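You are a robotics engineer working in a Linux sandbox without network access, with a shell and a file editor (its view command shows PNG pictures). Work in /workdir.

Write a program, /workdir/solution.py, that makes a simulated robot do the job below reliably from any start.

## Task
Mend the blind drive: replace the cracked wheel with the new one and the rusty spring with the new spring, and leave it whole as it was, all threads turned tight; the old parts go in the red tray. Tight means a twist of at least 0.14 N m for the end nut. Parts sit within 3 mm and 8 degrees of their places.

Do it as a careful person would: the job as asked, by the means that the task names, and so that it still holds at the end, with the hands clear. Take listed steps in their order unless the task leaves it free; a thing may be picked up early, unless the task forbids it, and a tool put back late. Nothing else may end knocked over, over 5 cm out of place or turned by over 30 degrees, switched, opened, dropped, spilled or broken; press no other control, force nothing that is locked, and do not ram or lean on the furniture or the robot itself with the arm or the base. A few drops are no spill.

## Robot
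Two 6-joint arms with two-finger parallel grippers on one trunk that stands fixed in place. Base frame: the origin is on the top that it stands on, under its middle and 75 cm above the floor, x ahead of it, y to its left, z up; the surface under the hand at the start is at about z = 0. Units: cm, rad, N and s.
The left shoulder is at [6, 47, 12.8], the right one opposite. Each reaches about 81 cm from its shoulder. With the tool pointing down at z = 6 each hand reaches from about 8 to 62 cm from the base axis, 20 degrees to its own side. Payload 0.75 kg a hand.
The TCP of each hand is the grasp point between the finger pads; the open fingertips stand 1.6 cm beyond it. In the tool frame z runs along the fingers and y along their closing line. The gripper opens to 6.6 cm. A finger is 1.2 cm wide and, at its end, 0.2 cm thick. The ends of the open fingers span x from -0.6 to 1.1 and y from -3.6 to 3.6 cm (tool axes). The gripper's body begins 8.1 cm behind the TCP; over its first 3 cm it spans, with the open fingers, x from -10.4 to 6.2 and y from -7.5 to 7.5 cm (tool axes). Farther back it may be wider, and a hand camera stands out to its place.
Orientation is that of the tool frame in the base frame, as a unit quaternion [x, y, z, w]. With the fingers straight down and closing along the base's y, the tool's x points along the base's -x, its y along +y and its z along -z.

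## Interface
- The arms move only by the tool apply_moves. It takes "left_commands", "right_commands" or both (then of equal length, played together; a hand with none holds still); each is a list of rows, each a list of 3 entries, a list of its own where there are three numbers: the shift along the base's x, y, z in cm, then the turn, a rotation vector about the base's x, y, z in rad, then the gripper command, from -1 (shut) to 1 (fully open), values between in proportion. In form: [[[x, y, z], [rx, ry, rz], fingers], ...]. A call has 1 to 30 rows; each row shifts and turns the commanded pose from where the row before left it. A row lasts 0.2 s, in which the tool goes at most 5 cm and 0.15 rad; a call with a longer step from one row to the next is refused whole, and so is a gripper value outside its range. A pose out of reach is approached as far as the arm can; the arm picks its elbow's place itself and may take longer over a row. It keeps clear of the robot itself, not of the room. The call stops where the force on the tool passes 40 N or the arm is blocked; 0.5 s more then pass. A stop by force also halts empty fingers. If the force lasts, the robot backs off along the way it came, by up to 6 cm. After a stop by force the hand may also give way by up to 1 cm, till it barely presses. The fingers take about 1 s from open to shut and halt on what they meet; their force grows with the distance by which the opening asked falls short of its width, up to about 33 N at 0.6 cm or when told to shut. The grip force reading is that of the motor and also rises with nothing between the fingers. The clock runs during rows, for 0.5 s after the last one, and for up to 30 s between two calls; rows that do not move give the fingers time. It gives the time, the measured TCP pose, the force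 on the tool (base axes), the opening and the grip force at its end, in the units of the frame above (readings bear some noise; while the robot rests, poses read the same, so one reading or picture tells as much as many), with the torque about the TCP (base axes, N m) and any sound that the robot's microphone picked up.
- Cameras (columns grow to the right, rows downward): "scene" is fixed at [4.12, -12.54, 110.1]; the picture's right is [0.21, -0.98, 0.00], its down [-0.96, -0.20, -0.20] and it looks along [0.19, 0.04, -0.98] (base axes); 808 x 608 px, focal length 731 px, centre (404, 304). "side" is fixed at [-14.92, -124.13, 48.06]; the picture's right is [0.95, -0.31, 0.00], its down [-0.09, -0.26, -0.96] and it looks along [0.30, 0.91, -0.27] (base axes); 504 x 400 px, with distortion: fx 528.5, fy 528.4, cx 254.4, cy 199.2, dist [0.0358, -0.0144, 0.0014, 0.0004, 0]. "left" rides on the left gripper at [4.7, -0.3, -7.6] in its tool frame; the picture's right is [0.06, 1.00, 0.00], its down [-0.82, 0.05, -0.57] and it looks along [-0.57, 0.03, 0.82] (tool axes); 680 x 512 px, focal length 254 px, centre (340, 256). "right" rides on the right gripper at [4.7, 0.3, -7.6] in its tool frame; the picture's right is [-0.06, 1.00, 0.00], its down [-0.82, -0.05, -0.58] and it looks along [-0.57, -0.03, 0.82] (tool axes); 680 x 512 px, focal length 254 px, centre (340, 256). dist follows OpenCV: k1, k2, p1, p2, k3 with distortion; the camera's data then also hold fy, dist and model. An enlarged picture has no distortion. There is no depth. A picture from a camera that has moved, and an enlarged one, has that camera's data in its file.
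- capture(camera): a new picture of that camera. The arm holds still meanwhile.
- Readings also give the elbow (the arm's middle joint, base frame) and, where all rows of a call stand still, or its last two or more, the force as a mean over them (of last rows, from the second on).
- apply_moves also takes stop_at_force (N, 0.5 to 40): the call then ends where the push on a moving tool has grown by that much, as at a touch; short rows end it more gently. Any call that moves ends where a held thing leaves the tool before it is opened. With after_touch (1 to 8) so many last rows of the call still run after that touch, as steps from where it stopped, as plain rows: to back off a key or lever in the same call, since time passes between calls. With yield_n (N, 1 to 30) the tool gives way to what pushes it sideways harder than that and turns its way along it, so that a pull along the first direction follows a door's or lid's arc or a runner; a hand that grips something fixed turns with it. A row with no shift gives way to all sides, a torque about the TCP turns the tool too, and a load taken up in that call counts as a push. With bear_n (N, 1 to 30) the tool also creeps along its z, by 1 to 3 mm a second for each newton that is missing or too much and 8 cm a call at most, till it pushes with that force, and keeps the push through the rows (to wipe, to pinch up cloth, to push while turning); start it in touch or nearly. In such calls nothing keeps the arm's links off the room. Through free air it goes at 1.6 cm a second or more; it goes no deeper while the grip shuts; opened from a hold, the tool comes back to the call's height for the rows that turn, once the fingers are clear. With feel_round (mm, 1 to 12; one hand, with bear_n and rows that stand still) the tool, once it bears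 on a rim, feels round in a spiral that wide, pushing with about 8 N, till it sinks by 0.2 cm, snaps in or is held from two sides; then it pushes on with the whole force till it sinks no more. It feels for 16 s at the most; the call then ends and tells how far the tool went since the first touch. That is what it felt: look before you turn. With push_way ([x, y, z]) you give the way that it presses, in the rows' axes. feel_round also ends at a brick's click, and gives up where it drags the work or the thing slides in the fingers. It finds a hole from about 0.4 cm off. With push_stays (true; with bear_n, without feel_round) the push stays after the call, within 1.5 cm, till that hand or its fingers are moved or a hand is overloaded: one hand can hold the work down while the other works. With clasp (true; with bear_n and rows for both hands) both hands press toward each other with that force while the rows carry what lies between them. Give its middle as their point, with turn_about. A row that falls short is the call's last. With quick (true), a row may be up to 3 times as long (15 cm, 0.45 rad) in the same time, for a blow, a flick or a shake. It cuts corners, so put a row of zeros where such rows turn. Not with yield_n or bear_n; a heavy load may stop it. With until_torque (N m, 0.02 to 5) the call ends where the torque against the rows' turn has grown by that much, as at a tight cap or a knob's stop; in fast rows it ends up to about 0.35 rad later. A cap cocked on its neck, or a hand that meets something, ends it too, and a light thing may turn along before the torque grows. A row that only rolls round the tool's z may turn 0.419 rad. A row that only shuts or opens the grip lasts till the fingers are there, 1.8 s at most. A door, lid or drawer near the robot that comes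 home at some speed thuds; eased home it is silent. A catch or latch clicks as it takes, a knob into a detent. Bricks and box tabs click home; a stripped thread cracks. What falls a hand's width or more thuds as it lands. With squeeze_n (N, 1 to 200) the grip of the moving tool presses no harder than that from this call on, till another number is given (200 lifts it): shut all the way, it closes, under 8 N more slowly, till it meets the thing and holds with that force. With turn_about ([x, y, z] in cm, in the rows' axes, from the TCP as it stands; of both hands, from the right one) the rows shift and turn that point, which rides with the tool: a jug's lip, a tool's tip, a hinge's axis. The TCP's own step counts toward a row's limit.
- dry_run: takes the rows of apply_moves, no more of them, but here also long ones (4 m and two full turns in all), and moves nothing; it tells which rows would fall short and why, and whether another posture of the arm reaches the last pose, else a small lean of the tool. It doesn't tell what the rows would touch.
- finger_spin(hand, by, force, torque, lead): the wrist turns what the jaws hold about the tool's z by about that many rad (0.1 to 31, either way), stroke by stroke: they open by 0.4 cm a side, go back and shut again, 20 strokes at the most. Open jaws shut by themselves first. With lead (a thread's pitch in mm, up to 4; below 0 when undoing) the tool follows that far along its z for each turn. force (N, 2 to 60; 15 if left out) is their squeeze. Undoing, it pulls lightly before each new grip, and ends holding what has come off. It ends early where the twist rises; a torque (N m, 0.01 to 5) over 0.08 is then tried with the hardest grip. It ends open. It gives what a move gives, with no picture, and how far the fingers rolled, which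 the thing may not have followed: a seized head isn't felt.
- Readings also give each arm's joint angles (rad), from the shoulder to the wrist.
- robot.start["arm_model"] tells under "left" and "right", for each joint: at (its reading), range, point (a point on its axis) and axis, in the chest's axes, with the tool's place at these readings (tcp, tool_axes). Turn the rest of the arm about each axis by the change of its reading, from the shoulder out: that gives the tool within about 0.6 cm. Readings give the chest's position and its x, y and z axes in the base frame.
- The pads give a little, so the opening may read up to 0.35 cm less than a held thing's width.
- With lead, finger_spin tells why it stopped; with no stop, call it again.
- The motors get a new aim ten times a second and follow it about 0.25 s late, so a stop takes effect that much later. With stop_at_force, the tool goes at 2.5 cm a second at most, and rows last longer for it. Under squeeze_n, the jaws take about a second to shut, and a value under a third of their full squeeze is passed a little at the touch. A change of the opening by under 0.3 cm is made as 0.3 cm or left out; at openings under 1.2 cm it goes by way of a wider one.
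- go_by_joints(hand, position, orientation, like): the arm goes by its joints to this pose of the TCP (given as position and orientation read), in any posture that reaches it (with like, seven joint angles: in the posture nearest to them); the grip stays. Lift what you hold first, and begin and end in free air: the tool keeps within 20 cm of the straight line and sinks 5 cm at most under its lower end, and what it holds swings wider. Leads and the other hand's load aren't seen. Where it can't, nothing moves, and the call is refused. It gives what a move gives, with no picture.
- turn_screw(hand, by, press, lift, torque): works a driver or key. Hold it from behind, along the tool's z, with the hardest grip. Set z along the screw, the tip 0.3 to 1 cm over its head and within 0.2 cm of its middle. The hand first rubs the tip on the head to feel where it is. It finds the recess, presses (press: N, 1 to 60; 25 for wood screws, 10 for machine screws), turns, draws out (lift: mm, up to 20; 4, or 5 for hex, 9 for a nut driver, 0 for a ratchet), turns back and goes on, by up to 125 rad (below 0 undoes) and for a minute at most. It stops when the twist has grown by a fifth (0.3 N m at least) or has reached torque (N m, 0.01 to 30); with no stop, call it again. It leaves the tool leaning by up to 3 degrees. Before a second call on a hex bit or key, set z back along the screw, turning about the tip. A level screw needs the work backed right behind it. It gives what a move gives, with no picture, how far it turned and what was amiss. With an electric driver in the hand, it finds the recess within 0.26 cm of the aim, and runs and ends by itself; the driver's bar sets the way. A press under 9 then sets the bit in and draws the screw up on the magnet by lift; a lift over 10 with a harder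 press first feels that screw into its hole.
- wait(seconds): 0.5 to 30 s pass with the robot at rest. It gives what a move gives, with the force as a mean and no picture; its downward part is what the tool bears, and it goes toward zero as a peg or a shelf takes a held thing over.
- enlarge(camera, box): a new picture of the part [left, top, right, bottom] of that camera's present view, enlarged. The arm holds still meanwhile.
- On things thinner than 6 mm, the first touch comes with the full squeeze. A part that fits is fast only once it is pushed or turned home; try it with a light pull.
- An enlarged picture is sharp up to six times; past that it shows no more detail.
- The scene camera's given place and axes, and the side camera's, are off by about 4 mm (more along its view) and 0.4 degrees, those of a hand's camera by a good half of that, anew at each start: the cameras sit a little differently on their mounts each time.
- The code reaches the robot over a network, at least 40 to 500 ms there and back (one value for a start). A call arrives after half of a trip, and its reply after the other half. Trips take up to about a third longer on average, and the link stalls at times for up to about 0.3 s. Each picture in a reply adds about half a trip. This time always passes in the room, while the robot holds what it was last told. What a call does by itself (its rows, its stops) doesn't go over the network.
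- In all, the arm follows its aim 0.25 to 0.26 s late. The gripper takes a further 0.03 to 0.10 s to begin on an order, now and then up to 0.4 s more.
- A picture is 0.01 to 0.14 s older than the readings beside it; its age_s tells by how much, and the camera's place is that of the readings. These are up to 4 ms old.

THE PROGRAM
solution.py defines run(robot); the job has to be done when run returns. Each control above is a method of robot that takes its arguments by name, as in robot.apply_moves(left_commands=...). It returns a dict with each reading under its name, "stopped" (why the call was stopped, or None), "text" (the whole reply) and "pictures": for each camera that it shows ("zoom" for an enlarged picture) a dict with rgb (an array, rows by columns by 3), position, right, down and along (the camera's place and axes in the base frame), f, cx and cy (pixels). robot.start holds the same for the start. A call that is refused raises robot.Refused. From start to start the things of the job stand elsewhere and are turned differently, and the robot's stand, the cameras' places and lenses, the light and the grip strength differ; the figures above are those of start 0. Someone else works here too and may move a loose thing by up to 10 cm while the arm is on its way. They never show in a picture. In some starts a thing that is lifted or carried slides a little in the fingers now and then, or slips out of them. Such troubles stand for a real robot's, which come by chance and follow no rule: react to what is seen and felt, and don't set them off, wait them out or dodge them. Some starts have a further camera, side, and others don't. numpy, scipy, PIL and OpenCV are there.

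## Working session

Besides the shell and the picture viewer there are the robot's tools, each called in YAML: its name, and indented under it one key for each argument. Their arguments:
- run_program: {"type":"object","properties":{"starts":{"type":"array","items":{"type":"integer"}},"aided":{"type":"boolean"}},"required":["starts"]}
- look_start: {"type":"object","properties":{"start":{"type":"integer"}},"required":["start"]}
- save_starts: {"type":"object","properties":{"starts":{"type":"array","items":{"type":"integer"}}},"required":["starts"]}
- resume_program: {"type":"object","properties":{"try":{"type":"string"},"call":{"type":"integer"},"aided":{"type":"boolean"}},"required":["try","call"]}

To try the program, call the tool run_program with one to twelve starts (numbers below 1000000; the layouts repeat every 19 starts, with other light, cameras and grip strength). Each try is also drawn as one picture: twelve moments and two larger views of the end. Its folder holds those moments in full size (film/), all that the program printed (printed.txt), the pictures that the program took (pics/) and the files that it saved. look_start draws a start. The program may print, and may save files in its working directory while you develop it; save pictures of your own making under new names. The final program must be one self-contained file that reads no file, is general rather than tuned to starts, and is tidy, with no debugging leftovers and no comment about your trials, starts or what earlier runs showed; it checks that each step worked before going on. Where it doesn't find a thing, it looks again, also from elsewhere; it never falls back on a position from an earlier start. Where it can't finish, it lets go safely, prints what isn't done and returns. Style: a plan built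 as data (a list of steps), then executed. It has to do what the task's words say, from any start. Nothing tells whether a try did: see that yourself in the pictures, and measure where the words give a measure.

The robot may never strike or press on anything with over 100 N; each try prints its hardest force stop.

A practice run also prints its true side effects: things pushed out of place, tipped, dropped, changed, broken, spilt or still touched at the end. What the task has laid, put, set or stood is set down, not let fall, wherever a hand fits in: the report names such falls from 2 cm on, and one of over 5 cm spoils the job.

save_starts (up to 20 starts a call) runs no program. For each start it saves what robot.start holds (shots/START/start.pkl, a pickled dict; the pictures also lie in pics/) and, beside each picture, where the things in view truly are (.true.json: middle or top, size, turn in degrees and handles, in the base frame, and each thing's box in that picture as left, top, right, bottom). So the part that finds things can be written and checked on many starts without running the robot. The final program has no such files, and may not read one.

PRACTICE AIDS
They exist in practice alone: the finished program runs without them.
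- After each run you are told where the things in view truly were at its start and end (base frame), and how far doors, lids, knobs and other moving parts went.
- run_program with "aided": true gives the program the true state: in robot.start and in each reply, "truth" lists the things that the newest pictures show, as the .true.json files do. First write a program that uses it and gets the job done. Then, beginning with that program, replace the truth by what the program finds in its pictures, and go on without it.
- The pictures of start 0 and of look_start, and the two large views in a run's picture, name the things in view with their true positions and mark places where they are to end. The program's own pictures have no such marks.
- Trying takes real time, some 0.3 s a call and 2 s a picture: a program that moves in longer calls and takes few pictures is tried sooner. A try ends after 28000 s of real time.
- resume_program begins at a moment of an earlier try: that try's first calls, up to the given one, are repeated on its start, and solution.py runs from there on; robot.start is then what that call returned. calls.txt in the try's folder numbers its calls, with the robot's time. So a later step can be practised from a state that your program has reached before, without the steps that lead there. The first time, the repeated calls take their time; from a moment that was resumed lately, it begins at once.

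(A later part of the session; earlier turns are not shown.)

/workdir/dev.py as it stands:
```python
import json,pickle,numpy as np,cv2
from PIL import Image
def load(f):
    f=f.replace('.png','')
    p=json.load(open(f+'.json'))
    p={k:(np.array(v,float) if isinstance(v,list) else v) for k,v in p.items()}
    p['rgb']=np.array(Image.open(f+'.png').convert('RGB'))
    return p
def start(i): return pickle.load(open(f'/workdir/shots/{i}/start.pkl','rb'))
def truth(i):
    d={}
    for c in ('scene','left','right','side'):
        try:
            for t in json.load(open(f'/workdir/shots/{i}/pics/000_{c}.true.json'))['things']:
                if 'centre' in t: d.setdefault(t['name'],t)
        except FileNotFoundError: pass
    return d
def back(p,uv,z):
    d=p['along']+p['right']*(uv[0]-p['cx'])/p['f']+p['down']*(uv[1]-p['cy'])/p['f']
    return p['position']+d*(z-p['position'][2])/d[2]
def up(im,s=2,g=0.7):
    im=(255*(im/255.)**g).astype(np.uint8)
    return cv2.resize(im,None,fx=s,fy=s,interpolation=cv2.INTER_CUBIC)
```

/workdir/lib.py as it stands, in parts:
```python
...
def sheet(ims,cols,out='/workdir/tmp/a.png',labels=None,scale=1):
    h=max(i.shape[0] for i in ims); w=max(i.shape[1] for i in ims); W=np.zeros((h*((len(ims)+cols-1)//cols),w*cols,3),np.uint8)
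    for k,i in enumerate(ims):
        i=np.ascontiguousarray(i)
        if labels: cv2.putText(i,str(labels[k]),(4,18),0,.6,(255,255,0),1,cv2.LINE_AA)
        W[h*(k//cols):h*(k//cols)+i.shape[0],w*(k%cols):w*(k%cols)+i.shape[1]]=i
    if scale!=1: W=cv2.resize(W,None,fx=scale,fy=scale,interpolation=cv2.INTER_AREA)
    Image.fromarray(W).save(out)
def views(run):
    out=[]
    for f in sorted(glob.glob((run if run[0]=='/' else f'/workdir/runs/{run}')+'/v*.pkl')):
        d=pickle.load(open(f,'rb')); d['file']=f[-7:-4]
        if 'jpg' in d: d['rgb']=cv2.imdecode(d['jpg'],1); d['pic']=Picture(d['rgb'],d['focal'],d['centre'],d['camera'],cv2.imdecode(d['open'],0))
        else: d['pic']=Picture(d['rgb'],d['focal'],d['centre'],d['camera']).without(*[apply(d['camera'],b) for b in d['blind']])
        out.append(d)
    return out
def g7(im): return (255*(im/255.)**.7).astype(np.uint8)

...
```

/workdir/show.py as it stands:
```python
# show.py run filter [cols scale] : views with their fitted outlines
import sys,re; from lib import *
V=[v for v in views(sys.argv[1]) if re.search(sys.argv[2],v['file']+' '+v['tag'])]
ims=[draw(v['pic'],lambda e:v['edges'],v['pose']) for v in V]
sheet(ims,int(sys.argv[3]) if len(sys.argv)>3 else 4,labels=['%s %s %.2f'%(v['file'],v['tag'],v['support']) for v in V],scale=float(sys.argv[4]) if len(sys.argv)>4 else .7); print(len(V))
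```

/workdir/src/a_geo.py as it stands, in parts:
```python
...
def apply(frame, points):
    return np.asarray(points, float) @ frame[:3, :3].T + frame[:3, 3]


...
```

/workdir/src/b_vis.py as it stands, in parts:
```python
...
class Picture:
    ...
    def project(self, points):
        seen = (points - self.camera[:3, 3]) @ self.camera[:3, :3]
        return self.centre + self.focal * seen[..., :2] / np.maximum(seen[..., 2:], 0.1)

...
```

View /workdir/runs/016_start57/film.png

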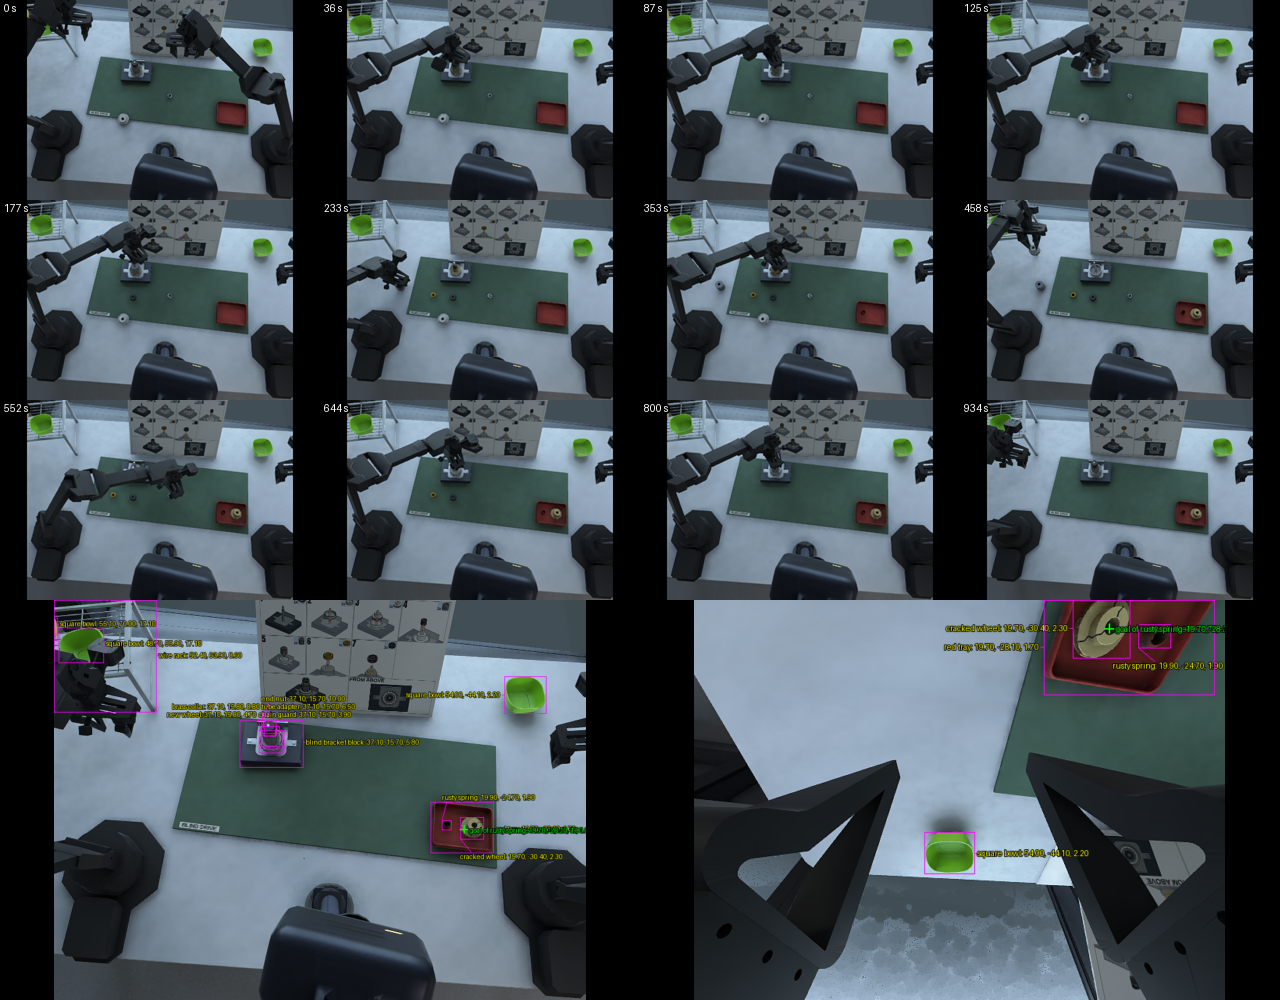

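```bash
cd /workdir && sed -n '/\[187\] =====/,/\[282\] =====/p' runs/016_start28/trace.txt | cut -c1-150 | grep -v fingers | awk 'NR<32 || NR>60' | head -90; sed -n '/\[319\] =====/,/\[366\] =====/p' runs/016_start28/trace.txt | cut -c1-150
```

```text
[187] ===== cracked wheel pin -> tray
[188] r move [ 27.76 -43.72  21.  ]  miss [-2.  -0.7  2.7  0.  -0.8  0.1] F [ 0.  0. -3.] open 6.59
[189] l move [37.09  5.38 14.11]  miss [ 0.9  0.8 -2.   0.5  0.1 -0.3] F [ 3. -3.  1.] open 6.57
[190]    see block 0.96 409 at [37.08  5.36  0.61] tilt [-0.  0.] off [-0.1 -0.2  0.1 -0.  -0.  -0. ]
[190]    see cracked wheel see_on_pin 0.84 190 at [37.1   5.37  3.36] tilt [-1.3  0.7] off [ 0.2  0.1 -0.4 -0.7 -1.3 -0. ]
[191] l move [37.07  5.37  8.58]  miss [-1.   0.7 -7.3  0.4  0.5 -0.3] F [0. 0. 2.] open 4.26
[192] l move [37.07  5.37  7.38]  miss [ 0.1  0.5 -1.7  0.   0.   0.1] F [ 2. -1.  2.] open 4.26
[193] l move [37.07  5.37  6.68]  miss [0.2 0.1 0.  0.2 0.1 0.1] F [-0.  0.  1.] open 4.26
[194] l move [37.07  5.37  6.38]  miss [ 0.  -1.2  1.4 -0.3 -0.1 -0.2] F [ 1. -1.  2.] open 4.26
[195] l move [37.07  5.37  6.38]  miss [-0.4 -0.  -1.3 -0.1  0.1 -0.2] F [ 0. -1.  1.] open 4.26
[198] l move [37.02  5.45  7.74] touch miss [-0.9 -0.4 -4.8  0.2  0.3 -0.1] F [-0. -2. -3.] open 2.67
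[199] l move [37.02  5.45  8.95] touch miss [-0.8 -0.6 -5.5  0.3  0.4 -0. ] F [-0. -1. -2.] open 2.67
[200] l move [37.02  5.45 10.64] touch miss [-0.5 -0.8 -5.9  0.7  0.6  0.1] F [-1.  0. -4.] open 2.67
[201]    see guard 0.14 14 [ 0.2 -0.3  0.   0.   0.   0. ]
[202] l move [37.02  5.45  8.84] touch miss [-0.7 -0.8 -0.7  0.2  0.1  0.3] F [ 4. -5. -1.] open 2.67
[203] l move [37.02  5.45  7.64] touch miss [-1.  -0.9 -0.8  0.2  0.   0. ] F [-1. -0.  1.] open 2.67
[204] l roll 1.00 to 0.929 went [-1.2 -1.  -2.5] twist 0.077 F [-1.  0. -0.] open 2.65 False
[205] l roll -1.80 to -0.851 went [ 2.3  1.9 -0.5] twist -0.088 F [-1.  1. -0.] open 2.65 False
[206] l roll 0.80 to -0.068 went [-1.2 -0.4 -0.1] twist 0.032 F [-2.  0.  1.] open 2.65 False
[207] l move [37.02  5.45  8.95] touch miss [-0.9 -0.2 -7.1  0.6  0.6  0.2] F [-1. -0. -4.] open 2.65
[208] l move [37.02  5.45 10.64] touch miss [-0.5 -0.5 -6.8  0.6  0.7  0. ] F [-1. -0. -3.] open 2.65
[209]    see guard 0.13 13 [ 0.2 -0.3  0.   0.   0.   0. ]
[210] l move [37.02  5.45  8.8 ] touch miss [-1.1 -0.7 -1.5  0.3  0.   0.2] F [ 4. -6. -0.] open 2.65
[211] l move [37.02  5.45  7.64] touch miss [-1.1 -0.6 -1.8  0.3 -0.  -0. ] F [-0. -2. -0.] open 2.65
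[212] l roll 1.00 to 0.930 went [-1.1 -1.1 -1.2] twist 0.088 F [-4.  1. -1.] open 2.65 False
[213] l roll -1.80 to -0.854 went [ 2.1  1.9 -0.6] twist -0.091 F [-1. -0.  0.] open 2.65 False
[214] l roll 0.80 to -0.073 went [-1.2 -0.5 -0.5] twist 0.039 F [-2. -0. -0.] open 2.65 False
[215] l move [37.02  5.45  8.93] touch miss [-0.8  0.1 -6.3  0.6  0.7  0.4] F [-1. -2. -3.] open 2.65
[216] l move [37.02  5.45 10.64] touch miss [-0.8 -0.4 -5.2  0.7  0.9  0.2] F [-1. -0. -2.] open 2.65
[217]    see guard 0.16 16 [ 0.3 -0.5  0.   0.   0.   0. ]
[218] l move [37.02  5.45  8.89] touch miss [-0.7 -0.5 -0.8  0.4  0.1  0.1] F [ 4. -6.  1.] open 2.65
[247] l move [37.12  5.4   6.38]  miss [-0.   0.7 -0.6 -0.1  0.1  0. ] F [-0.  1.  1.] open 4.07
[250] l move [37.07  5.46  7.71] touch miss [-0.8 -0.8 -2.4 -0.   0.1  0.1] F [-1.  0. -3.] open 2.67
[251] l move [37.07  5.46  9.04] touch miss [-0.9 -0.8 -4.   0.2  0.3  0.1] F [-1. -0. -3.] open 2.67
[252] l move [37.07  5.46 10.61] touch miss [-0.9 -0.8 -3.8  0.2  0.2 -0.1] F [-1. -1. -3.] open 2.67
[253]    see guard 0.15 16 [ 0.1 -0.1 -0.   0.   0.   0. ]
[254] l move [37.07  5.46  8.91] touch miss [-1.1 -0.9  0.7 -0.1  0.  -0.1] F [ 0. -1.  1.] open 2.67
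[255] l move [37.07  5.46  7.61] touch miss [-1.2 -1.1  0.1 -0.1  0.  -0.1] F [ 0. -1.  2.] open 2.67
[256] l roll 1.00 to 0.935 went [-0.6 -0.6 -1.7] twist 0.068 F [ 0. -3.  2.] open 2.67 False
[257] l roll -1.80 to -0.850 went [ 1.2  1.2 -1.4] twist -0.046 F [-3.  2. -0.] open 2.67 False
[258] l roll 0.80 to -0.064 went [-0.6 -0.3 -0.4] twist 0.063 F [-1.  1. -0.] open 2.67 False
[259] l move [37.07  5.46  8.94] touch miss [-0.8 -1.  -4.2  0.4  0.3  0.1] F [-0. -0. -4.] open 2.67
[260] l move [37.07  5.46 10.61] touch miss [-0.6 -0.7 -3.7  0.4  0.3  0. ] F [-0.  0. -4.] open 2.65
[261]    see guard 0.10 11 [ 0.2 -0.1  0.   0.   0.  -0. ]
[262] l move [37.07  5.46  8.92] touch miss [-1.  -0.9  2.4 -0.2  0.1  0. ] F [ 3. -4.  2.] open 2.65
[263] l move [37.07  5.46  7.61] touch miss [-1.  -0.9  0.7 -0.2  0.1 -0. ] F [-2. -0.  2.] open 2.65
[264] l roll 1.00 to 0.930 went [-0.5 -1.  -2.6] twist 0.037 F [ 0. -1.  0.] open 2.65 False
[265] l roll -1.80 to -0.854 went [ 1.1  1.5 -0.8] twist -0.074 F [-2.  2. -1.] open 2.65 False
[266] l roll 0.80 to -0.071 went [-0.8 -0.3 -0.1] twist 0.080 F [-0. -0. -1.] open 2.65 False
[267] l move [37.07  5.46  8.96] touch miss [-1.3 -0.4 -3.4  0.3  0.2  0. ] F [-1. -1. -3.] open 2.65
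[268] l move [37.07  5.46 10.61] touch miss [-0.7 -0.9 -2.7  0.3  0.2  0. ] F [-1.  1. -3.] open 2.65
[269]    see guard 0.09 9 [-0.  -0.3  0.   0.   0.  -0. ]
[270] l move [37.07  5.46  8.96] touch miss [-1.  -0.9  2.5 -0.   0.  -0.1] F [-1. -1.  1.] open 2.65
[271] l move [37.07  5.46  7.61] touch miss [-1.1 -1.1  0.3 -0.1  0.1 -0.2] F [-1.  0.  2.] open 2.65
[272] l roll 1.00 to 0.916 went [-0.5 -0.7 -2.8] twist 0.097 F [ 1. -3. -0.] open 2.65 False
[273] l roll -1.80 to -0.869 went [ 1.   1.4 -1.2] twist -0.065 F [-1. -1. -1.] open 2.65 False
[274] l roll 0.80 to -0.087 went [-1.   0.   0.1] twist 0.075 F [-2.  1. -2.] open 2.65 False
[275] l move [37.07  5.46  8.92] touch miss [-0.9 -0.6 -3.2  0.5  0.3  0.4] F [ 1. -3. -3.] open 2.65
[276] l move [37.07  5.46 10.61] touch miss [-0.8 -0.7 -4.2  0.7  0.6  0. ] F [-2.  2. -4.] open 2.65
[277]    see guard 0.78 81 [-0.  -0.2 -0.   0.  -0.   0. ]
[278] l move [37.07  5.46 11.68] touch miss [-0.6 -0.6 -3.6  0.5  0.4  0. ] F [-1.  0. -3.] open 2.65
[279] l move [37.07  5.46 13.19] touch miss [-0.5 -0.5 -1.8  0.3  0.3  0.1] F [-1.  0. -2.] open 2.65
[280] l move [37.07  5.46 14.71] touch miss [ 0.1 -0.6 -2.2  0.2  0.2  0.1] F [-0.  0. -3.] open 2.65
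[281] l move [37.07  5.46 16.23] touch miss [ 0.6 -1.   2.8 -0.3 -0.2 -0.1] F [-2.  2. -3.] open 2.65
[282]    see block 0.91 236 at [37.15  5.45  0.59] tilt [ 0.1 -0.5] off [ 0.4 -0.3 -0.1  0.5  0.1  0.1]
[282]    see cracked wheel see_in_hand 0.93 174 at [37.29  5.28 13.77] tilt [-0.6  0.9] off [ 0.7 -0.5 -0.3 -0.7 -0.5 -0. ]
[282] ===== cracked wheel hand -> tray
[319] ===== new wheel table -> pin
[320] l move [18.28 24.3   7.  ]  miss [-0.7 -3.1 -1.9  0.8  0.1 -0.5] F [ 0. -0.  1.] open 6.59
[321]    see new wheel inspect 0.87 226 at [17.57 24.88  0.67] tilt [-12.3   0.5] off [-7.   5.8 -1.6 -0.5  0.2 -0.1]
[322] l move [16.93 24.91  5.53]  miss [-0.3 -0.1  2.8 -0.8  0.2  0.1] F [ 1. -4. -0.] open 4.14
[323] l move [16.93 24.91  4.48]  miss [-0.   0.6 -2.2  0.   0.2  0.1] F [ 0. -0.  2.] open 4.14
[324] l move [16.93 24.91  3.88]  miss [ 0.1 -0.2 -0.7  0.1  0.2  0.1] F [2. 0. 2.] open 4.14
[325] l move [16.93 24.91  3.58]  miss [ 0.  -0.1 -0.8 -0.1  0.1 -0.2] F [ 1. -0.  2.] open 4.14
[326] l fingers (0,) 2.62
[327] l move [16.93 24.97  7.46]  miss [ 0.3  0.3  0.5 -0.1 -0.2  0. ] F [ 1.  0. -3.] open 2.62
[327] ===== new wheel hand -> pin
[328] l move [37.11  5.47 16.39]  miss [ 1.   0.2 -6.   0.9  0.2  0.4] F [-5.  6. -3.] open 2.62
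[329]    see block 0.97 241 at [37.16  5.42  0.59] tilt [-0.  -0.5] off [ 0.  -0.8 -0.1  0.5 -0.  -0. ]
[329]    see new wheel see_in_hand 0.91 171 at [37.36  5.48 12.97] tilt [ 0.5 -0.3] off [ 0.5 -0.7  0.5 -0.7  0.2 -0. ]
[330] l move [37.07  5.49 15.  ]  miss [ 1.   0.8 -5.2  0.7  0.4  0.4] F [ 5. -6.  0.] open 2.62
[331] l move [37.07  5.49 14.4 ]  miss [ 0.1  0.2 -0.3  0.  -0.2  0.1] F [ 6. -6.  1.] open 2.62
[332]    see block 0.98 231 at [37.13  5.39  0.55] tilt [ 0.4 -0.4] off [ 0.4 -0.8 -0.5  0.4  0.4 -0. ]
[332]    see new wheel see_in_hand 0.89 164 at [37.22  5.51 11.54] tilt [-0.2 -0.2] off [ 0.   0.   0.   0.2 -0.1 -0.1]
[333] l move [37.06  5.5  14.2 ]  miss [-0.6 -0.3  0.1  0.1 -0.1 -0.1] F [ 2. -2.  2.] open 2.62
[334] l move [37.06  5.5  14.  ]  miss [-0.5 -0.4 -0.4  0.  -0.2  0.1] F [ 4. -3.  2.] open 2.62
[335] l move [37.06  5.5  13.9 ]  miss [-0.4  0.2  0.9  0.1 -0.1 -0.1] F [-2.  3. -1.] open 2.62
[336] l move [37.06  5.5  13.58] touch miss [ 0.3 -0.1  1.7 -0.1  0.1 -0. ] F [ 0. -2.  2.] open 2.62
[337] l move [37.06  5.5  13.16] touch miss [ 0.9 -0.7  2.9 -0.2 -0.1  0.1] F [ 1. -1.  2.] open 2.62
[338] l move [37.06  5.5  12.74] touch miss [ 0.6 -0.8  1.9 -0.2 -0.1 -0.1] F [ 2. -1.  1.] open 2.62
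[339] l move [37.06  5.5  12.32] touch miss [ 0.8 -0.7  2.1 -0.2 -0.1 -0. ] F [ 1. -1.  1.] open 2.62
[340] l move [37.06  5.5  11.91] touch miss [ 0.9 -0.8  2.  -0.3 -0.2 -0.1] F [ 2. -1.  2.] open 2.62
[341] l move [37.06  5.5  11.49] touch miss [-0.3 -1.1  2.1 -0.2 -0.2 -0. ] F [ 1. -2.  4.] open 2.62
[342] l move [37.06  5.5  11.07] touch miss [-0.5 -0.6  1.7 -0.1 -0.1 -0. ] F [ 1. -2.  2.] open 2.62
[343] l move [37.06  5.5  10.65] touch miss [-0.6 -0.7  2.4 -0.2 -0.2 -0. ] F [ 1. -2.  1.] open 2.62
[344] l move [37.06  5.5  10.24] touch miss [-0.4 -0.6  3.2 -0.3 -0.2 -0.2] F [-0. -2.  1.] open 2.62
[345] l move [37.06  5.5   9.82] touch miss [-0.6 -0.7  4.  -0.2 -0.2 -0.1] F [-0. -0.  2.] open 2.62
[346] l move [37.15  5.52 10.62] touch miss [-1.3 -0.6  0.7  0.   0.1  0.1] F [-5.  4. -2.] open 2.62
[347] l move [37.15  5.52 10.3 ] touch miss [-1.5 -0.7  1.2 -0.   0.  -0.2] F [ 0. -2.  1.] open 2.62
[348] l move [37.15  5.52  9.91] touch miss [-1.2 -0.9  2.6 -0.1 -0.1 -0. ] F [ 1. -1.  2.] open 2.62
[349] l move [37.15  5.52  9.52] touch miss [-1.4 -1.   3.3 -0.   0.  -0.2] F [-0. -0.  1.] open 2.62
[350] l move [37.15  5.52  9.13] touch miss [-1.3 -1.   3.8 -0.2  0.  -0.2] F [-1. -0.  2.] open 2.62
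[351] l move [36.98  5.54  9.91] touch miss [ 0.2 -0.8 -1.1  0.1 -0.  -0. ] F [-1. -1. -2.] open 2.62
[352] l move [36.98  5.54  9.39] touch miss [ 0.2 -0.8  1.8 -0.3 -0.2 -0.1] F [ 5. -7.  0.] open 2.62
[353] l move [36.98  5.54  8.97] touch miss [ 0.1 -0.8  2.2 -0.5 -0.2 -0.2] F [-0. -2.  1.] open 2.62
[354] l move [36.98  5.54  8.55] touch miss [ 0.  -0.8  3.8 -0.3 -0.2 -0. ] F [0. 0. 1.] open 2.62
[355] l move [37.11  5.43  9.34] touch miss [-1.1  0.2  1.3 -0.1 -0.  -0.1] F [-5.  4. -2.] open 2.62
[356] l move [37.11  5.43  9.08] touch miss [-1.  -0.3  3.8 -0.1 -0.1 -0.1] F [-4.  1.  3.] open 2.62
[357] l move [37.07  5.59  9.86] touch miss [-0.8 -0.9 -0.9 -0.3 -0.2 -0.2] F [ 1. -1. -3.] open 2.62
[358] l move [37.07  5.59  9.36] touch miss [-0.7 -1.1  2.  -0.3 -0.2 -0. ] F [ 0. -3.  2.] open 2.62
[359] l move [37.07  5.59  8.94] touch miss [-0.8 -1.2  2.6 -0.3 -0.1 -0.2] F [ 0. -2.  1.] open 2.62
[360] l move [37.07  5.59  8.53] touch miss [-0.7 -1.1  3.7 -0.5 -0.3 -0. ] F [-0. -2.  2.] open 2.62
[361] l move [37.    5.44  9.3 ] touch miss [ 0.   0.   3.  -0.2 -0.2 -0.2] F [-4.  5. -2.] open 2.62
[362] l move [37.01  5.44  9.2 ] touch miss [ 0.  -0.4  1.7 -0.2 -0.2 -0. ] F [ 1. -2.  2.] open 2.62
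[363] l move [37.01  5.44  8.81] touch miss [ 0.1 -0.2  3.3 -0.  -0.2 -0. ] F [-1.  0.  2.] open 2.62
[364] l move [37.01  5.44  8.41] touch miss [-0.   0.   3.6  0.  -0.1  0.1] F [-1.  0.  2.] open 2.62
[365] l fingers (0,) 2.62
[366] l move [37.    5.44 16.5 ] touch miss [ 1.5 -0.1  3.  -0.2 -0.1 -0.1] F [-4.  6. -3.] open 2.62
[366] ===== new wheel hand -> pin
```

```bash
cd /workdir && grep -h "see guard" runs/016*/trace.txt; grep -h " inspect " runs/016*/trace.txt runs/014_start2/trace.txt | awk '{print $3,$4}' | sort | uniq -c; grep " inspect " runs/016*/trace.txt | grep -E "nut|collar|adapter" | sed 's/.*016_//; s/trace.txt//' | cut -c1-130; python3 show.py 016_start28 guard 4 .6
```

```text
[179]    see guard 0.93 95 [-0.4  0.  -0.1 -0.  -0.   0. ]
[201]    see guard 0.14 14 [ 0.2 -0.3  0.   0.   0.   0. ]
[209]    see guard 0.13 13 [ 0.2 -0.3  0.   0.   0.   0. ]
[217]    see guard 0.16 16 [ 0.3 -0.5  0.   0.   0.   0. ]
[225]    see guard 0.19 19 [ 0.5 -0.2  0.   0.   0.  -0. ]
[253]    see guard 0.15 16 [ 0.1 -0.1 -0.   0.   0.   0. ]
[261]    see guard 0.10 11 [ 0.2 -0.1  0.   0.   0.  -0. ]
[269]    see guard 0.09 9 [-0.  -0.3  0.   0.   0.  -0. ]
[277]    see guard 0.78 81 [-0.  -0.2 -0.   0.  -0.   0. ]
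[171]    see guard 0.95 95 [ 0.2  0.1 -0.  -0.   0.  -0. ]
[188]    see guard 0.12 13 [ 0.1  0.3  0.  -0.   0.   0. ]
[196]    see guard 0.93 102 [-0.  -0.1 -0.   0.  -0.   0. ]
[203]    see guard 0.81 91 [ 0.2  0.  -0.1 -0.   0.  -0. ]
[201]    see guard 0.92 103 [-0. -0.  0.  0. -0. -0.]
     14 brass collar
     15 cracked wheel
     15 end nut
     14 new spring
     18 new wheel
     15 rusty spring
     14 tube adapter
start24/:[90]    see end nut inspect 0.66 165 at [ 19.12 -17.26   0.52] tilt [ 2.3 -4.7] off [-1.2  0.6 -0.7  4.7  2.3  0.1]
start24/:[114]    see brass collar inspect 0.91 282 at [ 25.44 -16.35   0.56] tilt [-0.  -0.1] off [-0.2 -0.1  0.2  0.1 -0.   0. ]
start24/:[140]    see tube adapter inspect 0.77 114 at [19.18  8.53  0.46] tilt [-0.1  0.4] off [-1.  -0.6 -0.7 -0.4 -0.1 -0. ]
start24/:[324]    see tube adapter inspect 0.65 96 at [19.06  8.52  0.57] tilt [ 0.6 -0.4] off [-1.2 -0.1  1.1  0.4  0.6  0. ]
start24/:[364]    see brass collar inspect 0.93 290 at [ 25.38 -16.3    0.55] tilt [-0.   0.1] off [-0.6  0.6 -0.1 -0.1 -0.  -0. ]
start24/:[393]    see end nut inspect 0.79 197 at [ 19.15 -17.26   0.69] tilt [-0.1 -0.7] off [ 0.4  0.   1.7  0.7 -0.1  0.8]
start28/:[89]    see end nut inspect 0.77 189 at [28.19 16.73  0.55] tilt [-3.7  2.4] off [ 2.3 -1.1 -0.3 -2.5 -3.6  5.2]
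start28/:[113]    see brass collar inspect 0.88 276 at [24.9  24.93  0.61] tilt [0.3 0. ] off [ 0.4  1.4  0.8 -0.   0.3 -0. ]
start28/:[137]    see tube adapter inspect 0.77 114 at [26.12 -0.34  0.68] tilt [0.2 0.1] off [ 0.4  1.   0.7 -0.1  0.2 -0. ]
start28/:[463]    see tube adapter inspect 0.79 118 at [25.85 -0.6   0.66] tilt [0.2 0.2] off [-2.7 -2.6 -0.3 -0.2  0.2 -0. ]
start28/:[501]    see brass collar inspect 0.88 273 at [24.88 24.66  0.69] tilt [0.3 0.1] off [-0.2 -2.6  0.8 -0.1  0.3  0.1]
start28/:[531]    see end nut inspect 0.78 199 at [28.04 16.43  0.55] tilt [-2.6  3.8] off [-1.5 -3.   0.1 -3.8 -2.6  0.8]
start29/:[87]    see end nut inspect 0.70 193 at [38.01 -9.66  0.58] tilt [-15.3 -10.6] off [ 4.4  3.3 -1.   4.5 -4.7  0.2]
start29/:[110]    see brass collar inspect 0.90 282 at [ 35.72 -20.31   0.58] tilt [-0.1 -0.1] off [ 0.1  0.1 -0.   0.1 -0.1  0. ]
start29/:[134]    see tube adapter inspect 0.61 91 at [ 36.49 -29.56   0.7 ] tilt [ 0.1 -0.2] off [-0.3  0.1  0.4  0.2  0.1  0. ]
start29/:[319]    see tube adapter inspect 0.69 102 at [ 36.43 -29.54   0.69] tilt [-0.1 -0.1] off [-0.6  0.2 -0.2  0.1 -0.1 -0. ]
start29/:[357]    see brass collar inspect 0.89 275 at [ 35.62 -20.33   0.66] tilt [-0.2  0.2] off [-1.  -0.2  0.9 -0.2 -0.2 -0. ]
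start29/:[387]    see end nut inspect 0.66 166 at [37.71 -9.82  0.54] tilt [-7.3 -6.7] off [-3.  -1.6 -0.4  0.2  3.5  1.4]
start41/:[99]    see end nut inspect 0.69 170 at [ 26.69 -39.49  -0.07] tilt [-4.  -2.2] off [ 2.6  0.3  0.3  2.3 -3.9 -2. ]
start41/:[124]    see brass collar inspect 0.85 266 at [ 35.65 -39.69  -0.14] tilt [0.3 0.1] off [-0.3 -0.6 -0.2 -0.1  0.3  0. ]
start41/:[148]    see tube adapter inspect 0.60 89 at [ 26.11 -15.11   0.56] tilt [ 0.6 -0.2] off [ 0.  -0.7  0.3  0.2  0.6  0. ]
start41/:[349]    see tube adapter inspect 0.63 94 at [ 26.16 -14.97   0.6 ] tilt [ 0.4 -0.3] off [0.5 1.4 0.4 0.3 0.4 0. ]
start41/:[387]    see brass collar inspect 0.81 251 at [ 35.78 -39.63  -0.11] tilt [0.2 0.1] off [ 1.3  0.6  0.3 -0.1  0.2  0. ]
start41/:[417]    see end nut inspect 0.60 153 at [ 26.74 -39.39  -0.07] tilt [-1.9 -3.7] off [ 0.5  1.  -0.   3.7 -1.9  1.5]
start45/:[91]    see end nut inspect 0.77 191 at [23.69 19.26  0.58] tilt [-3.3  2.2] off [ 0.7 -0.1 -0.3 -2.2 -3.3 -0.3]
start45/:[114]    see brass collar inspect 0.84 260 at [26.57 -3.92  0.51] tilt [ 0. -0.] off [ 0.4 -0.2 -1.6  0.   0.  -0. ]
start45/:[138]    see tube adapter inspect 0.70 103 at [22.43 11.28  0.51] tilt [-0.  -0.4] off [ 0.5  0.6 -0.2  0.4 -0.   0. ]
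start45/:[331]    see tube adapter inspect 0.62 92 at [22.44 11.36  0.58] tilt [0.6 0.1] off [ 0.1  0.8  0.7 -0.1  0.6 -0. ]
start45/:[369]    see brass collar inspect 0.85 263 at [26.63 -3.82  0.53] tilt [ 0.1 -0.1] off [ 0.6  1.   0.2  0.1  0.1 -0. ]
start45/:[405]    see end nut inspect 0.66 184 at [23.94 18.89  0.38] tilt [-9.  16.6] off [ 2.5 -3.8 -1.9 -6.3 -2.4  2. ]
start45/:[416]    see end nut inspect 0.73 197 at [23.99 18.89  0.5 ] tilt [-8.6 15.5] off [ 0.5  0.   1.2 -5.1 -2.1 -0.1]
start57/:[87]    see end nut inspect 0.82 202 at [24.16 16.25  0.57] tilt [-2.8  3.8] off [ 1.  -1.4 -0.1 -3.8 -2.8  0.1]
start57/:[111]    see brass collar inspect 0.86 266 at [24.52 25.59  0.58] tilt [ 0.  -0.1] off [ 0.2 -0.1  2.   0.1  0.  -0. ]
start57/:[138]    see tube adapter inspect 0.84 125 at [27.33 41.52 -0.18] tilt [0.6 0. ] off [-0.7  0.3  0.3 -0.   0.6 -0. ]
start57/:[353]    see tube adapter inspect 0.84 125 at [27.35 41.01 -0.13] tilt [0.1 0.3] off [ 0.2 -5.2  0.4 -0.3  0.1 -0. ]
start57/:[399]    see brass collar inspect 0.85 264 at [24.03 25.12  0.58] tilt [-0.1 -0.1] off [-4.9 -4.7  0.   0.1 -0.1 -0.1]
start57/:[429]    see end nut inspect 0.80 203 at [23.35 15.88  0.59] tilt [-0.3  0.6] off [-8.1 -3.7  0.2 -0.6 -0.3 -0.4]
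8
```

View /workdir/tmp/a.png

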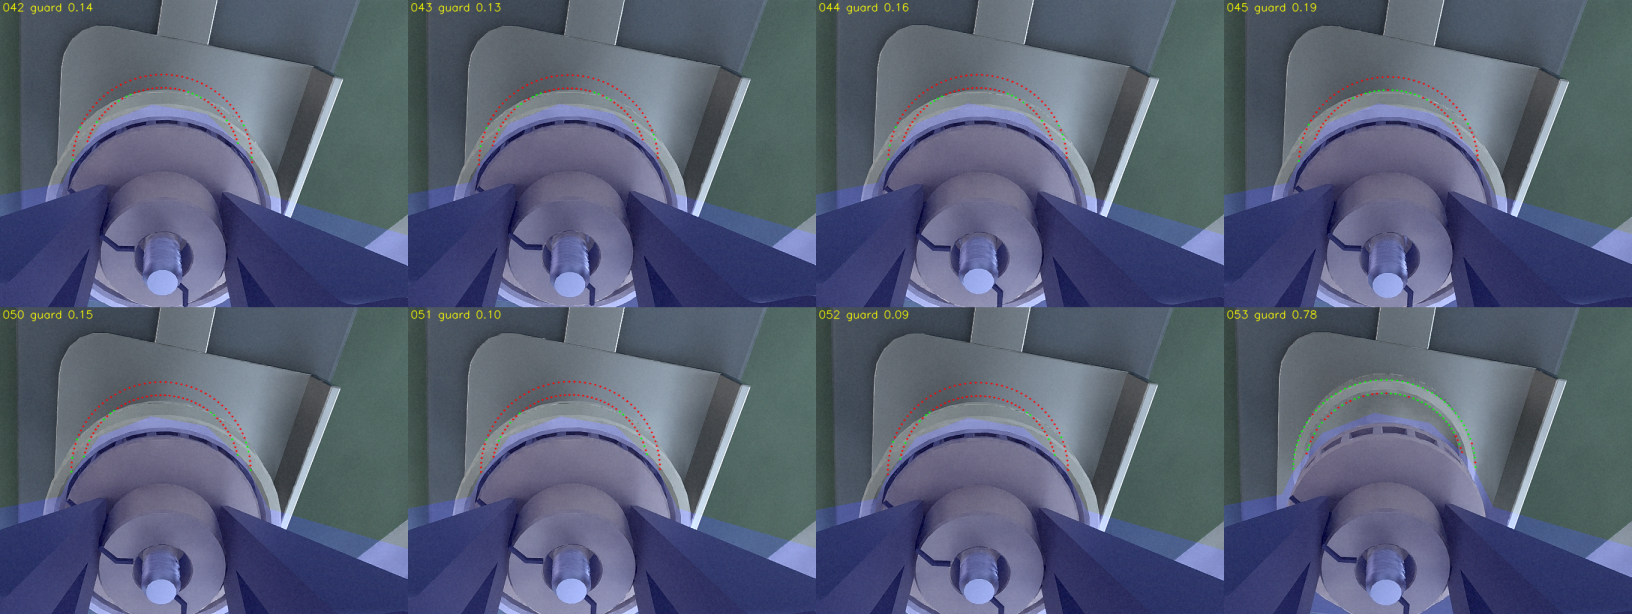

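```bash
cd /workdir && grep -v "^r \|^inward" runs/012_start4/printed.txt | cut -c1-220 | head -40; for r in 016_start24 016_start29 016_start41 016_start45 016_start57 014_start2 014_start22; do echo $r; awk '/===== cracked wheel pin/{f=1} f{print} /see guard/{if(f)exit}' runs/$r/trace.txt | grep -E "see_on_pin|fingers|touch|guard" | cut -c1-140; done; cat > tmp/g1.py <<'E'
import sys; sys.path.insert(0,'/workdir')
from lib import *
V=[v for v in views('016_start28') if v['file'] in('041','042','053')]+[v for v in views('016_start41') if v['tag']=='guard'][:1]
ims=[]
for v in V:
    p=v['pic']; c=p.project(apply(v['pose'],[0,0,0.5 if v['file']=='041' else 6])); k=3.2 if v['file']=='041' else 1.5
    M=np.float32([[k,0,450-k*c[0]],[0,k,330-k*c[1]]]); ims.append(cv2.warpAffine(g7(p.rgb),M,(900,620),flags=cv2.INTER_CUBIC))
sheet(ims,2,labels=[v['file']+v['tag'] for v in V])
E
python3 tmp/g1.py
```

```text
[172 320s] gripped [('chain g', [25.5, -7.0, 3.8], -108.0, 0), ('cracked', [25.5, -7.0, 4.7], -108.0, 0)] hand 6.36 [-2.0, -1.4, 2.1]
[175 323s] fast lifted [('chain g', [25.4, -7.0, 4.8], -108.0, 5), ('cracked', [25.5, -7.0, 5.9], -107.0, 1)] hand 7.60 [-1.4, 0.3, -3.2]
[177 326s]   after roll [('chain g', [25.5, -7.0, 3.9], -50.0, 0), ('cracked', [25.5, -7.0, 6.0], -51.0, 1)] hand 7.70 [-0.6, -0.1, -2.4]
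[183 333s] put back [('chain g', [25.5, -7.0, 3.9], -50.0, 0), ('cracked', [25.5, -7.0, 4.7], -50.0, 0)] hand 6.35 [0.1, -1.4, -0.6]
[192 358s] slow lifted [('chain g', [25.5, -7.0, 3.9], -50.0, 0), ('cracked', [25.5, -7.0, 5.9], -50.0, 0)] hand 7.64 [-0.2, 3.5, -3.2]
[198 366s] put back [('chain g', [25.5, -7.0, 3.9], -49.0, 0), ('cracked', [25.5, -7.0, 4.7], -49.0, 0)] hand 6.48 [-0.6, -1.4, 0.2]
[205 375s] fast lifted [('chain g', [25.5, -7.0, 5.1], -49.0, 0), ('cracked', [25.5, -7.0, 6.0], -49.0, 0)] hand 7.62 [-1.0, 1.7, -4.1]
[207 377s]   after roll [('chain g', [25.5, -7.0, 5.4], 9.0, 0), ('cracked', [25.5, -7.0, 6.3], 9.0, 0)] hand 7.89 [-0.4, -0.7, -2.5]
[209 380s]   after jerk [('chain g', [25.5, -6.9, 6.7], 9.0, 0), ('cracked', [25.5, -6.9, 7.5], 9.0, 0)] hand 9.18 [-3.8, -4.9, 4.5]
[215 390s]   after side [('chain g', [25.5, -7.0, 5.0], -45.0, 0), ('cracked', [25.5, -7.0, 5.8], -45.0, 0)] hand 7.52 [-2.2, -3.3, -1.3]
[221 397s] put back [('chain g', [25.5, -7.0, 3.9], -44.0, 0), ('cracked', [25.5, -7.0, 4.7], -44.0, 0)] hand 6.33 [1.5, 2.4, 0.5]
[229 410s] twist lifted [('chain g', [25.5, -7.0, 3.9], -45.0, 0), ('cracked', [25.5, -7.0, 6.1], 11.0, 1)] hand 7.74 [-0.1, 0.6, -4.0]
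[235 418s] put back [('chain g', [25.5, -7.0, 3.9], -45.0, 0), ('cracked', [25.5, -7.0, 4.7], 12.0, 0)] hand 6.34 [-0.7, -0.9, -0.3]
[244 443s] slow lifted [('chain g', [25.5, -7.0, 3.9], -45.0, 0), ('cracked', [25.5, -7.0, 6.2], 13.0, 1)] hand 7.78 [-0.9, 0.7, -2.9]
[250 450s] put back [('chain g', [25.5, -7.0, 3.9], -45.0, 0), ('cracked', [25.5, -7.0, 4.7], 13.0, 0)] hand 6.29 [2.1, 3.0, 0.7]
[257 460s] fast lifted [('chain g', [25.5, -7.0, 5.3], -44.0, 0), ('cracked', [25.5, -7.0, 6.1], 15.0, 0)] hand 7.72 [-0.1, 1.6, -2.5]
[259 462s]   after roll [('chain g', [25.5, -7.0, 3.9], 11.0, 0), ('cracked', [25.5, -7.0, 6.3], 73.0, 0)] hand 7.87 [0.4, -0.1, -2.8]
[265 470s] put back [('chain g', [25.5, -7.0, 3.9], 11.0, 0), ('cracked', [25.5, -7.0, 4.7], 73.0, 0)] hand 6.40 [-0.6, -2.0, 0.5]
016_start24
[168]    see cracked wheel see_on_pin 0.80 181 at [27.43 -4.67  3.41] tilt [-1.1  0.2] off [-0.  -0.2  0.1 -0.2 -1.1 -0. ]
[174] r fingers (0,) 2.65
[176] r move [27.45 -4.58  7.99] touch miss [ 0.5 -0.1 -1.8 -0.1  0.2 -0. ] F [-0.  1. -2.] open 2.65
[177] r move [27.45 -4.58  9.35] touch miss [ 0.3 -0.3 -3.5 -0.3  0.   0.1] F [ 0.  2. -3.] open 2.65
[178] r move [27.45 -4.58 10.89] touch miss [ 0.3 -0.4 -3.4 -0.2  0.2 -0.1] F [-1.  0. -2.] open 2.65
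[179]    see guard 0.93 95 [-0.4  0.  -0.1 -0.  -0.   0. ]
016_start29
[161]    see cracked wheel see_on_pin 0.76 171 at [24.37 -9.15  3.38] tilt [-0.1 -1.1] off [ 0.1  0.3 -0.2  1.1 -0.1 -0. ]
[166] r fingers (0,) 2.66
[168] r move [24.42 -9.05  8.01] touch miss [-0.3 -0.2 -3.3 -0.4  0.   0. ] F [ 1.  0. -2.] open 2.66
[169] r move [24.42 -9.05  9.29] touch miss [-0.3  0.1 -3.8 -0.5  0.2  0. ] F [-1. -1. -2.] open 2.66
[170] r move [24.42 -9.05 10.91] touch miss [-0.3  0.1 -3.9 -0.6  0.3  0. ] F [-1.  1. -3.] open 2.66
[171]    see guard 0.95 95 [ 0.2  0.1 -0.  -0.   0.  -0. ]
016_start41
[178]    see cracked wheel see_on_pin 0.76 170 at [25.28 -4.01  3.36] tilt [-1.5 -0.9] off [ 0.3  0.3 -0.4  0.9 -1.5 -0. ]
[183] r fingers (0,) 2.63
[185] r move [25.19 -4.19  7.74] touch miss [-0.7  0.2 -3.6 -0.4  0.1 -0.1] F [ 0.  1. -3.] open 2.63
[186] r move [25.18 -4.19  9.01] touch miss [-0.6  0.5 -4.  -0.6  0.2 -0. ] F [-0.  2. -3.] open 2.63
[187] r move [25.18 -4.19 10.64] touch miss [-0.5  0.4 -4.5 -0.9  0.3  0. ] F [-1.  1. -3.] open 2.63
[188]    see guard 0.12 13 [ 0.1  0.3  0.  -0.   0.   0. ]
016_start45
[192]    see cracked wheel see_on_pin 0.81 183 at [34.27  9.2   3.37] tilt [-0.7  1.1] off [ 0.2 -0.2 -0.3 -1.1 -0.7 -0. ]
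[198] l fingers (0,) 2.66
[200] l move [34.23  9.25  7.88] touch miss [-0.  -0.5  1.  -0.4 -0.2 -0.4] F [ 0.  1. -2.] open 2.66
[201] l move [34.23  9.25  9.38] touch miss [ 0.  -1.  -0.7 -0.2 -0.  -0. ] F [ 0.  1. -4.] open 2.66
[202] l move [34.23  9.25 10.78] touch miss [-0.1 -0.9  0.2 -0.3 -0.1  0.1] F [ 1.  0. -4.] open 2.66
[203]    see guard 0.81 91 [ 0.2  0.  -0.1 -0.   0.  -0. ]
016_start57
[190]    see cracked wheel see_on_pin 0.83 190 at [36.19 15.9   3.35] tilt [-0.4  1.6] off [ 0.2 -0.2 -0.5 -1.6 -0.4 -0. ]
[196] l fingers (0,) 2.64
[198] l move [36.24 15.85  7.96] touch miss [ 0.1 -0.1  0.2  0.1  0.3 -0.2] F [-2.  1. -3.] open 2.64
[199] l move [36.24 15.85  9.42] touch miss [-0.  -0.1 -1.8  0.3  0.3  0. ] F [-1. -0. -4.] open 2.64
[200] l move [36.24 15.85 10.86] touch miss [-0.1 -0.3  0.   0.3  0.2 -0.1] F [ 0.  0. -2.] open 2.64
[201]    see guard 0.92 103 [-0. -0.  0.  0. -0. -0.]
014_start2
[191]    see cracked wheel see_on_pin 0.85 193 at [35.25 11.3   3.34] tilt [-1.3  1. ] off [ 0.4 -0.4 -0.6 -1.  -1.3  0. ]
[196] l fingers (0,) 2.65
[198] l move [35.21 11.34  7.76] touch miss [-0.2  0.1  2.3 -0.2 -0.  -0. ] F [ 1. -1. -3.] open 2.65
[199] l move [35.21 11.34  9.33] touch miss [-0.2 -0.1  1.7 -0.4 -0.2  0. ] F [ 0. -0. -3.] open 2.65
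[200] l move [35.21 11.34 10.66] touch miss [-0.3  0.1  1.2 -0.4 -0.3  0.1] F [ 1. -0. -3.] open 2.65
[201]    see guard 0.81 88 [ 0.3  0.1 -0.1 -0.   0.  -0. ]
014_start22
[165]    see cracked wheel see_on_pin 0.79 177 at [25.05 -4.15  3.36] tilt [-1.4 -0.5] off [ 0.2  0.1 -0.4  0.5 -1.4 -0. ]
[172] r fingers (0,) 2.63
[174] r move [25.01 -4.21  7.92] touch miss [-0.2  0.1 -2.1 -0.2  0.   0. ] F [ 0. -1. -3.] open 2.63
[175] r move [25.01 -4.21  9.26] touch miss [-0.4 -0.5 -4.2 -0.3  0.  -0.1] F [ 0. -0. -3.] open 2.63
[176] r move [25.01 -4.21 10.82] touch miss [-0.3  0.2 -3.8 -0.3 -0.  -0.1] F [ 1.  2. -3.] open 2.63
[177]    see guard 0.93 100 [-0.6 -0.3 -0.   0.  -0.1  0. ]
```

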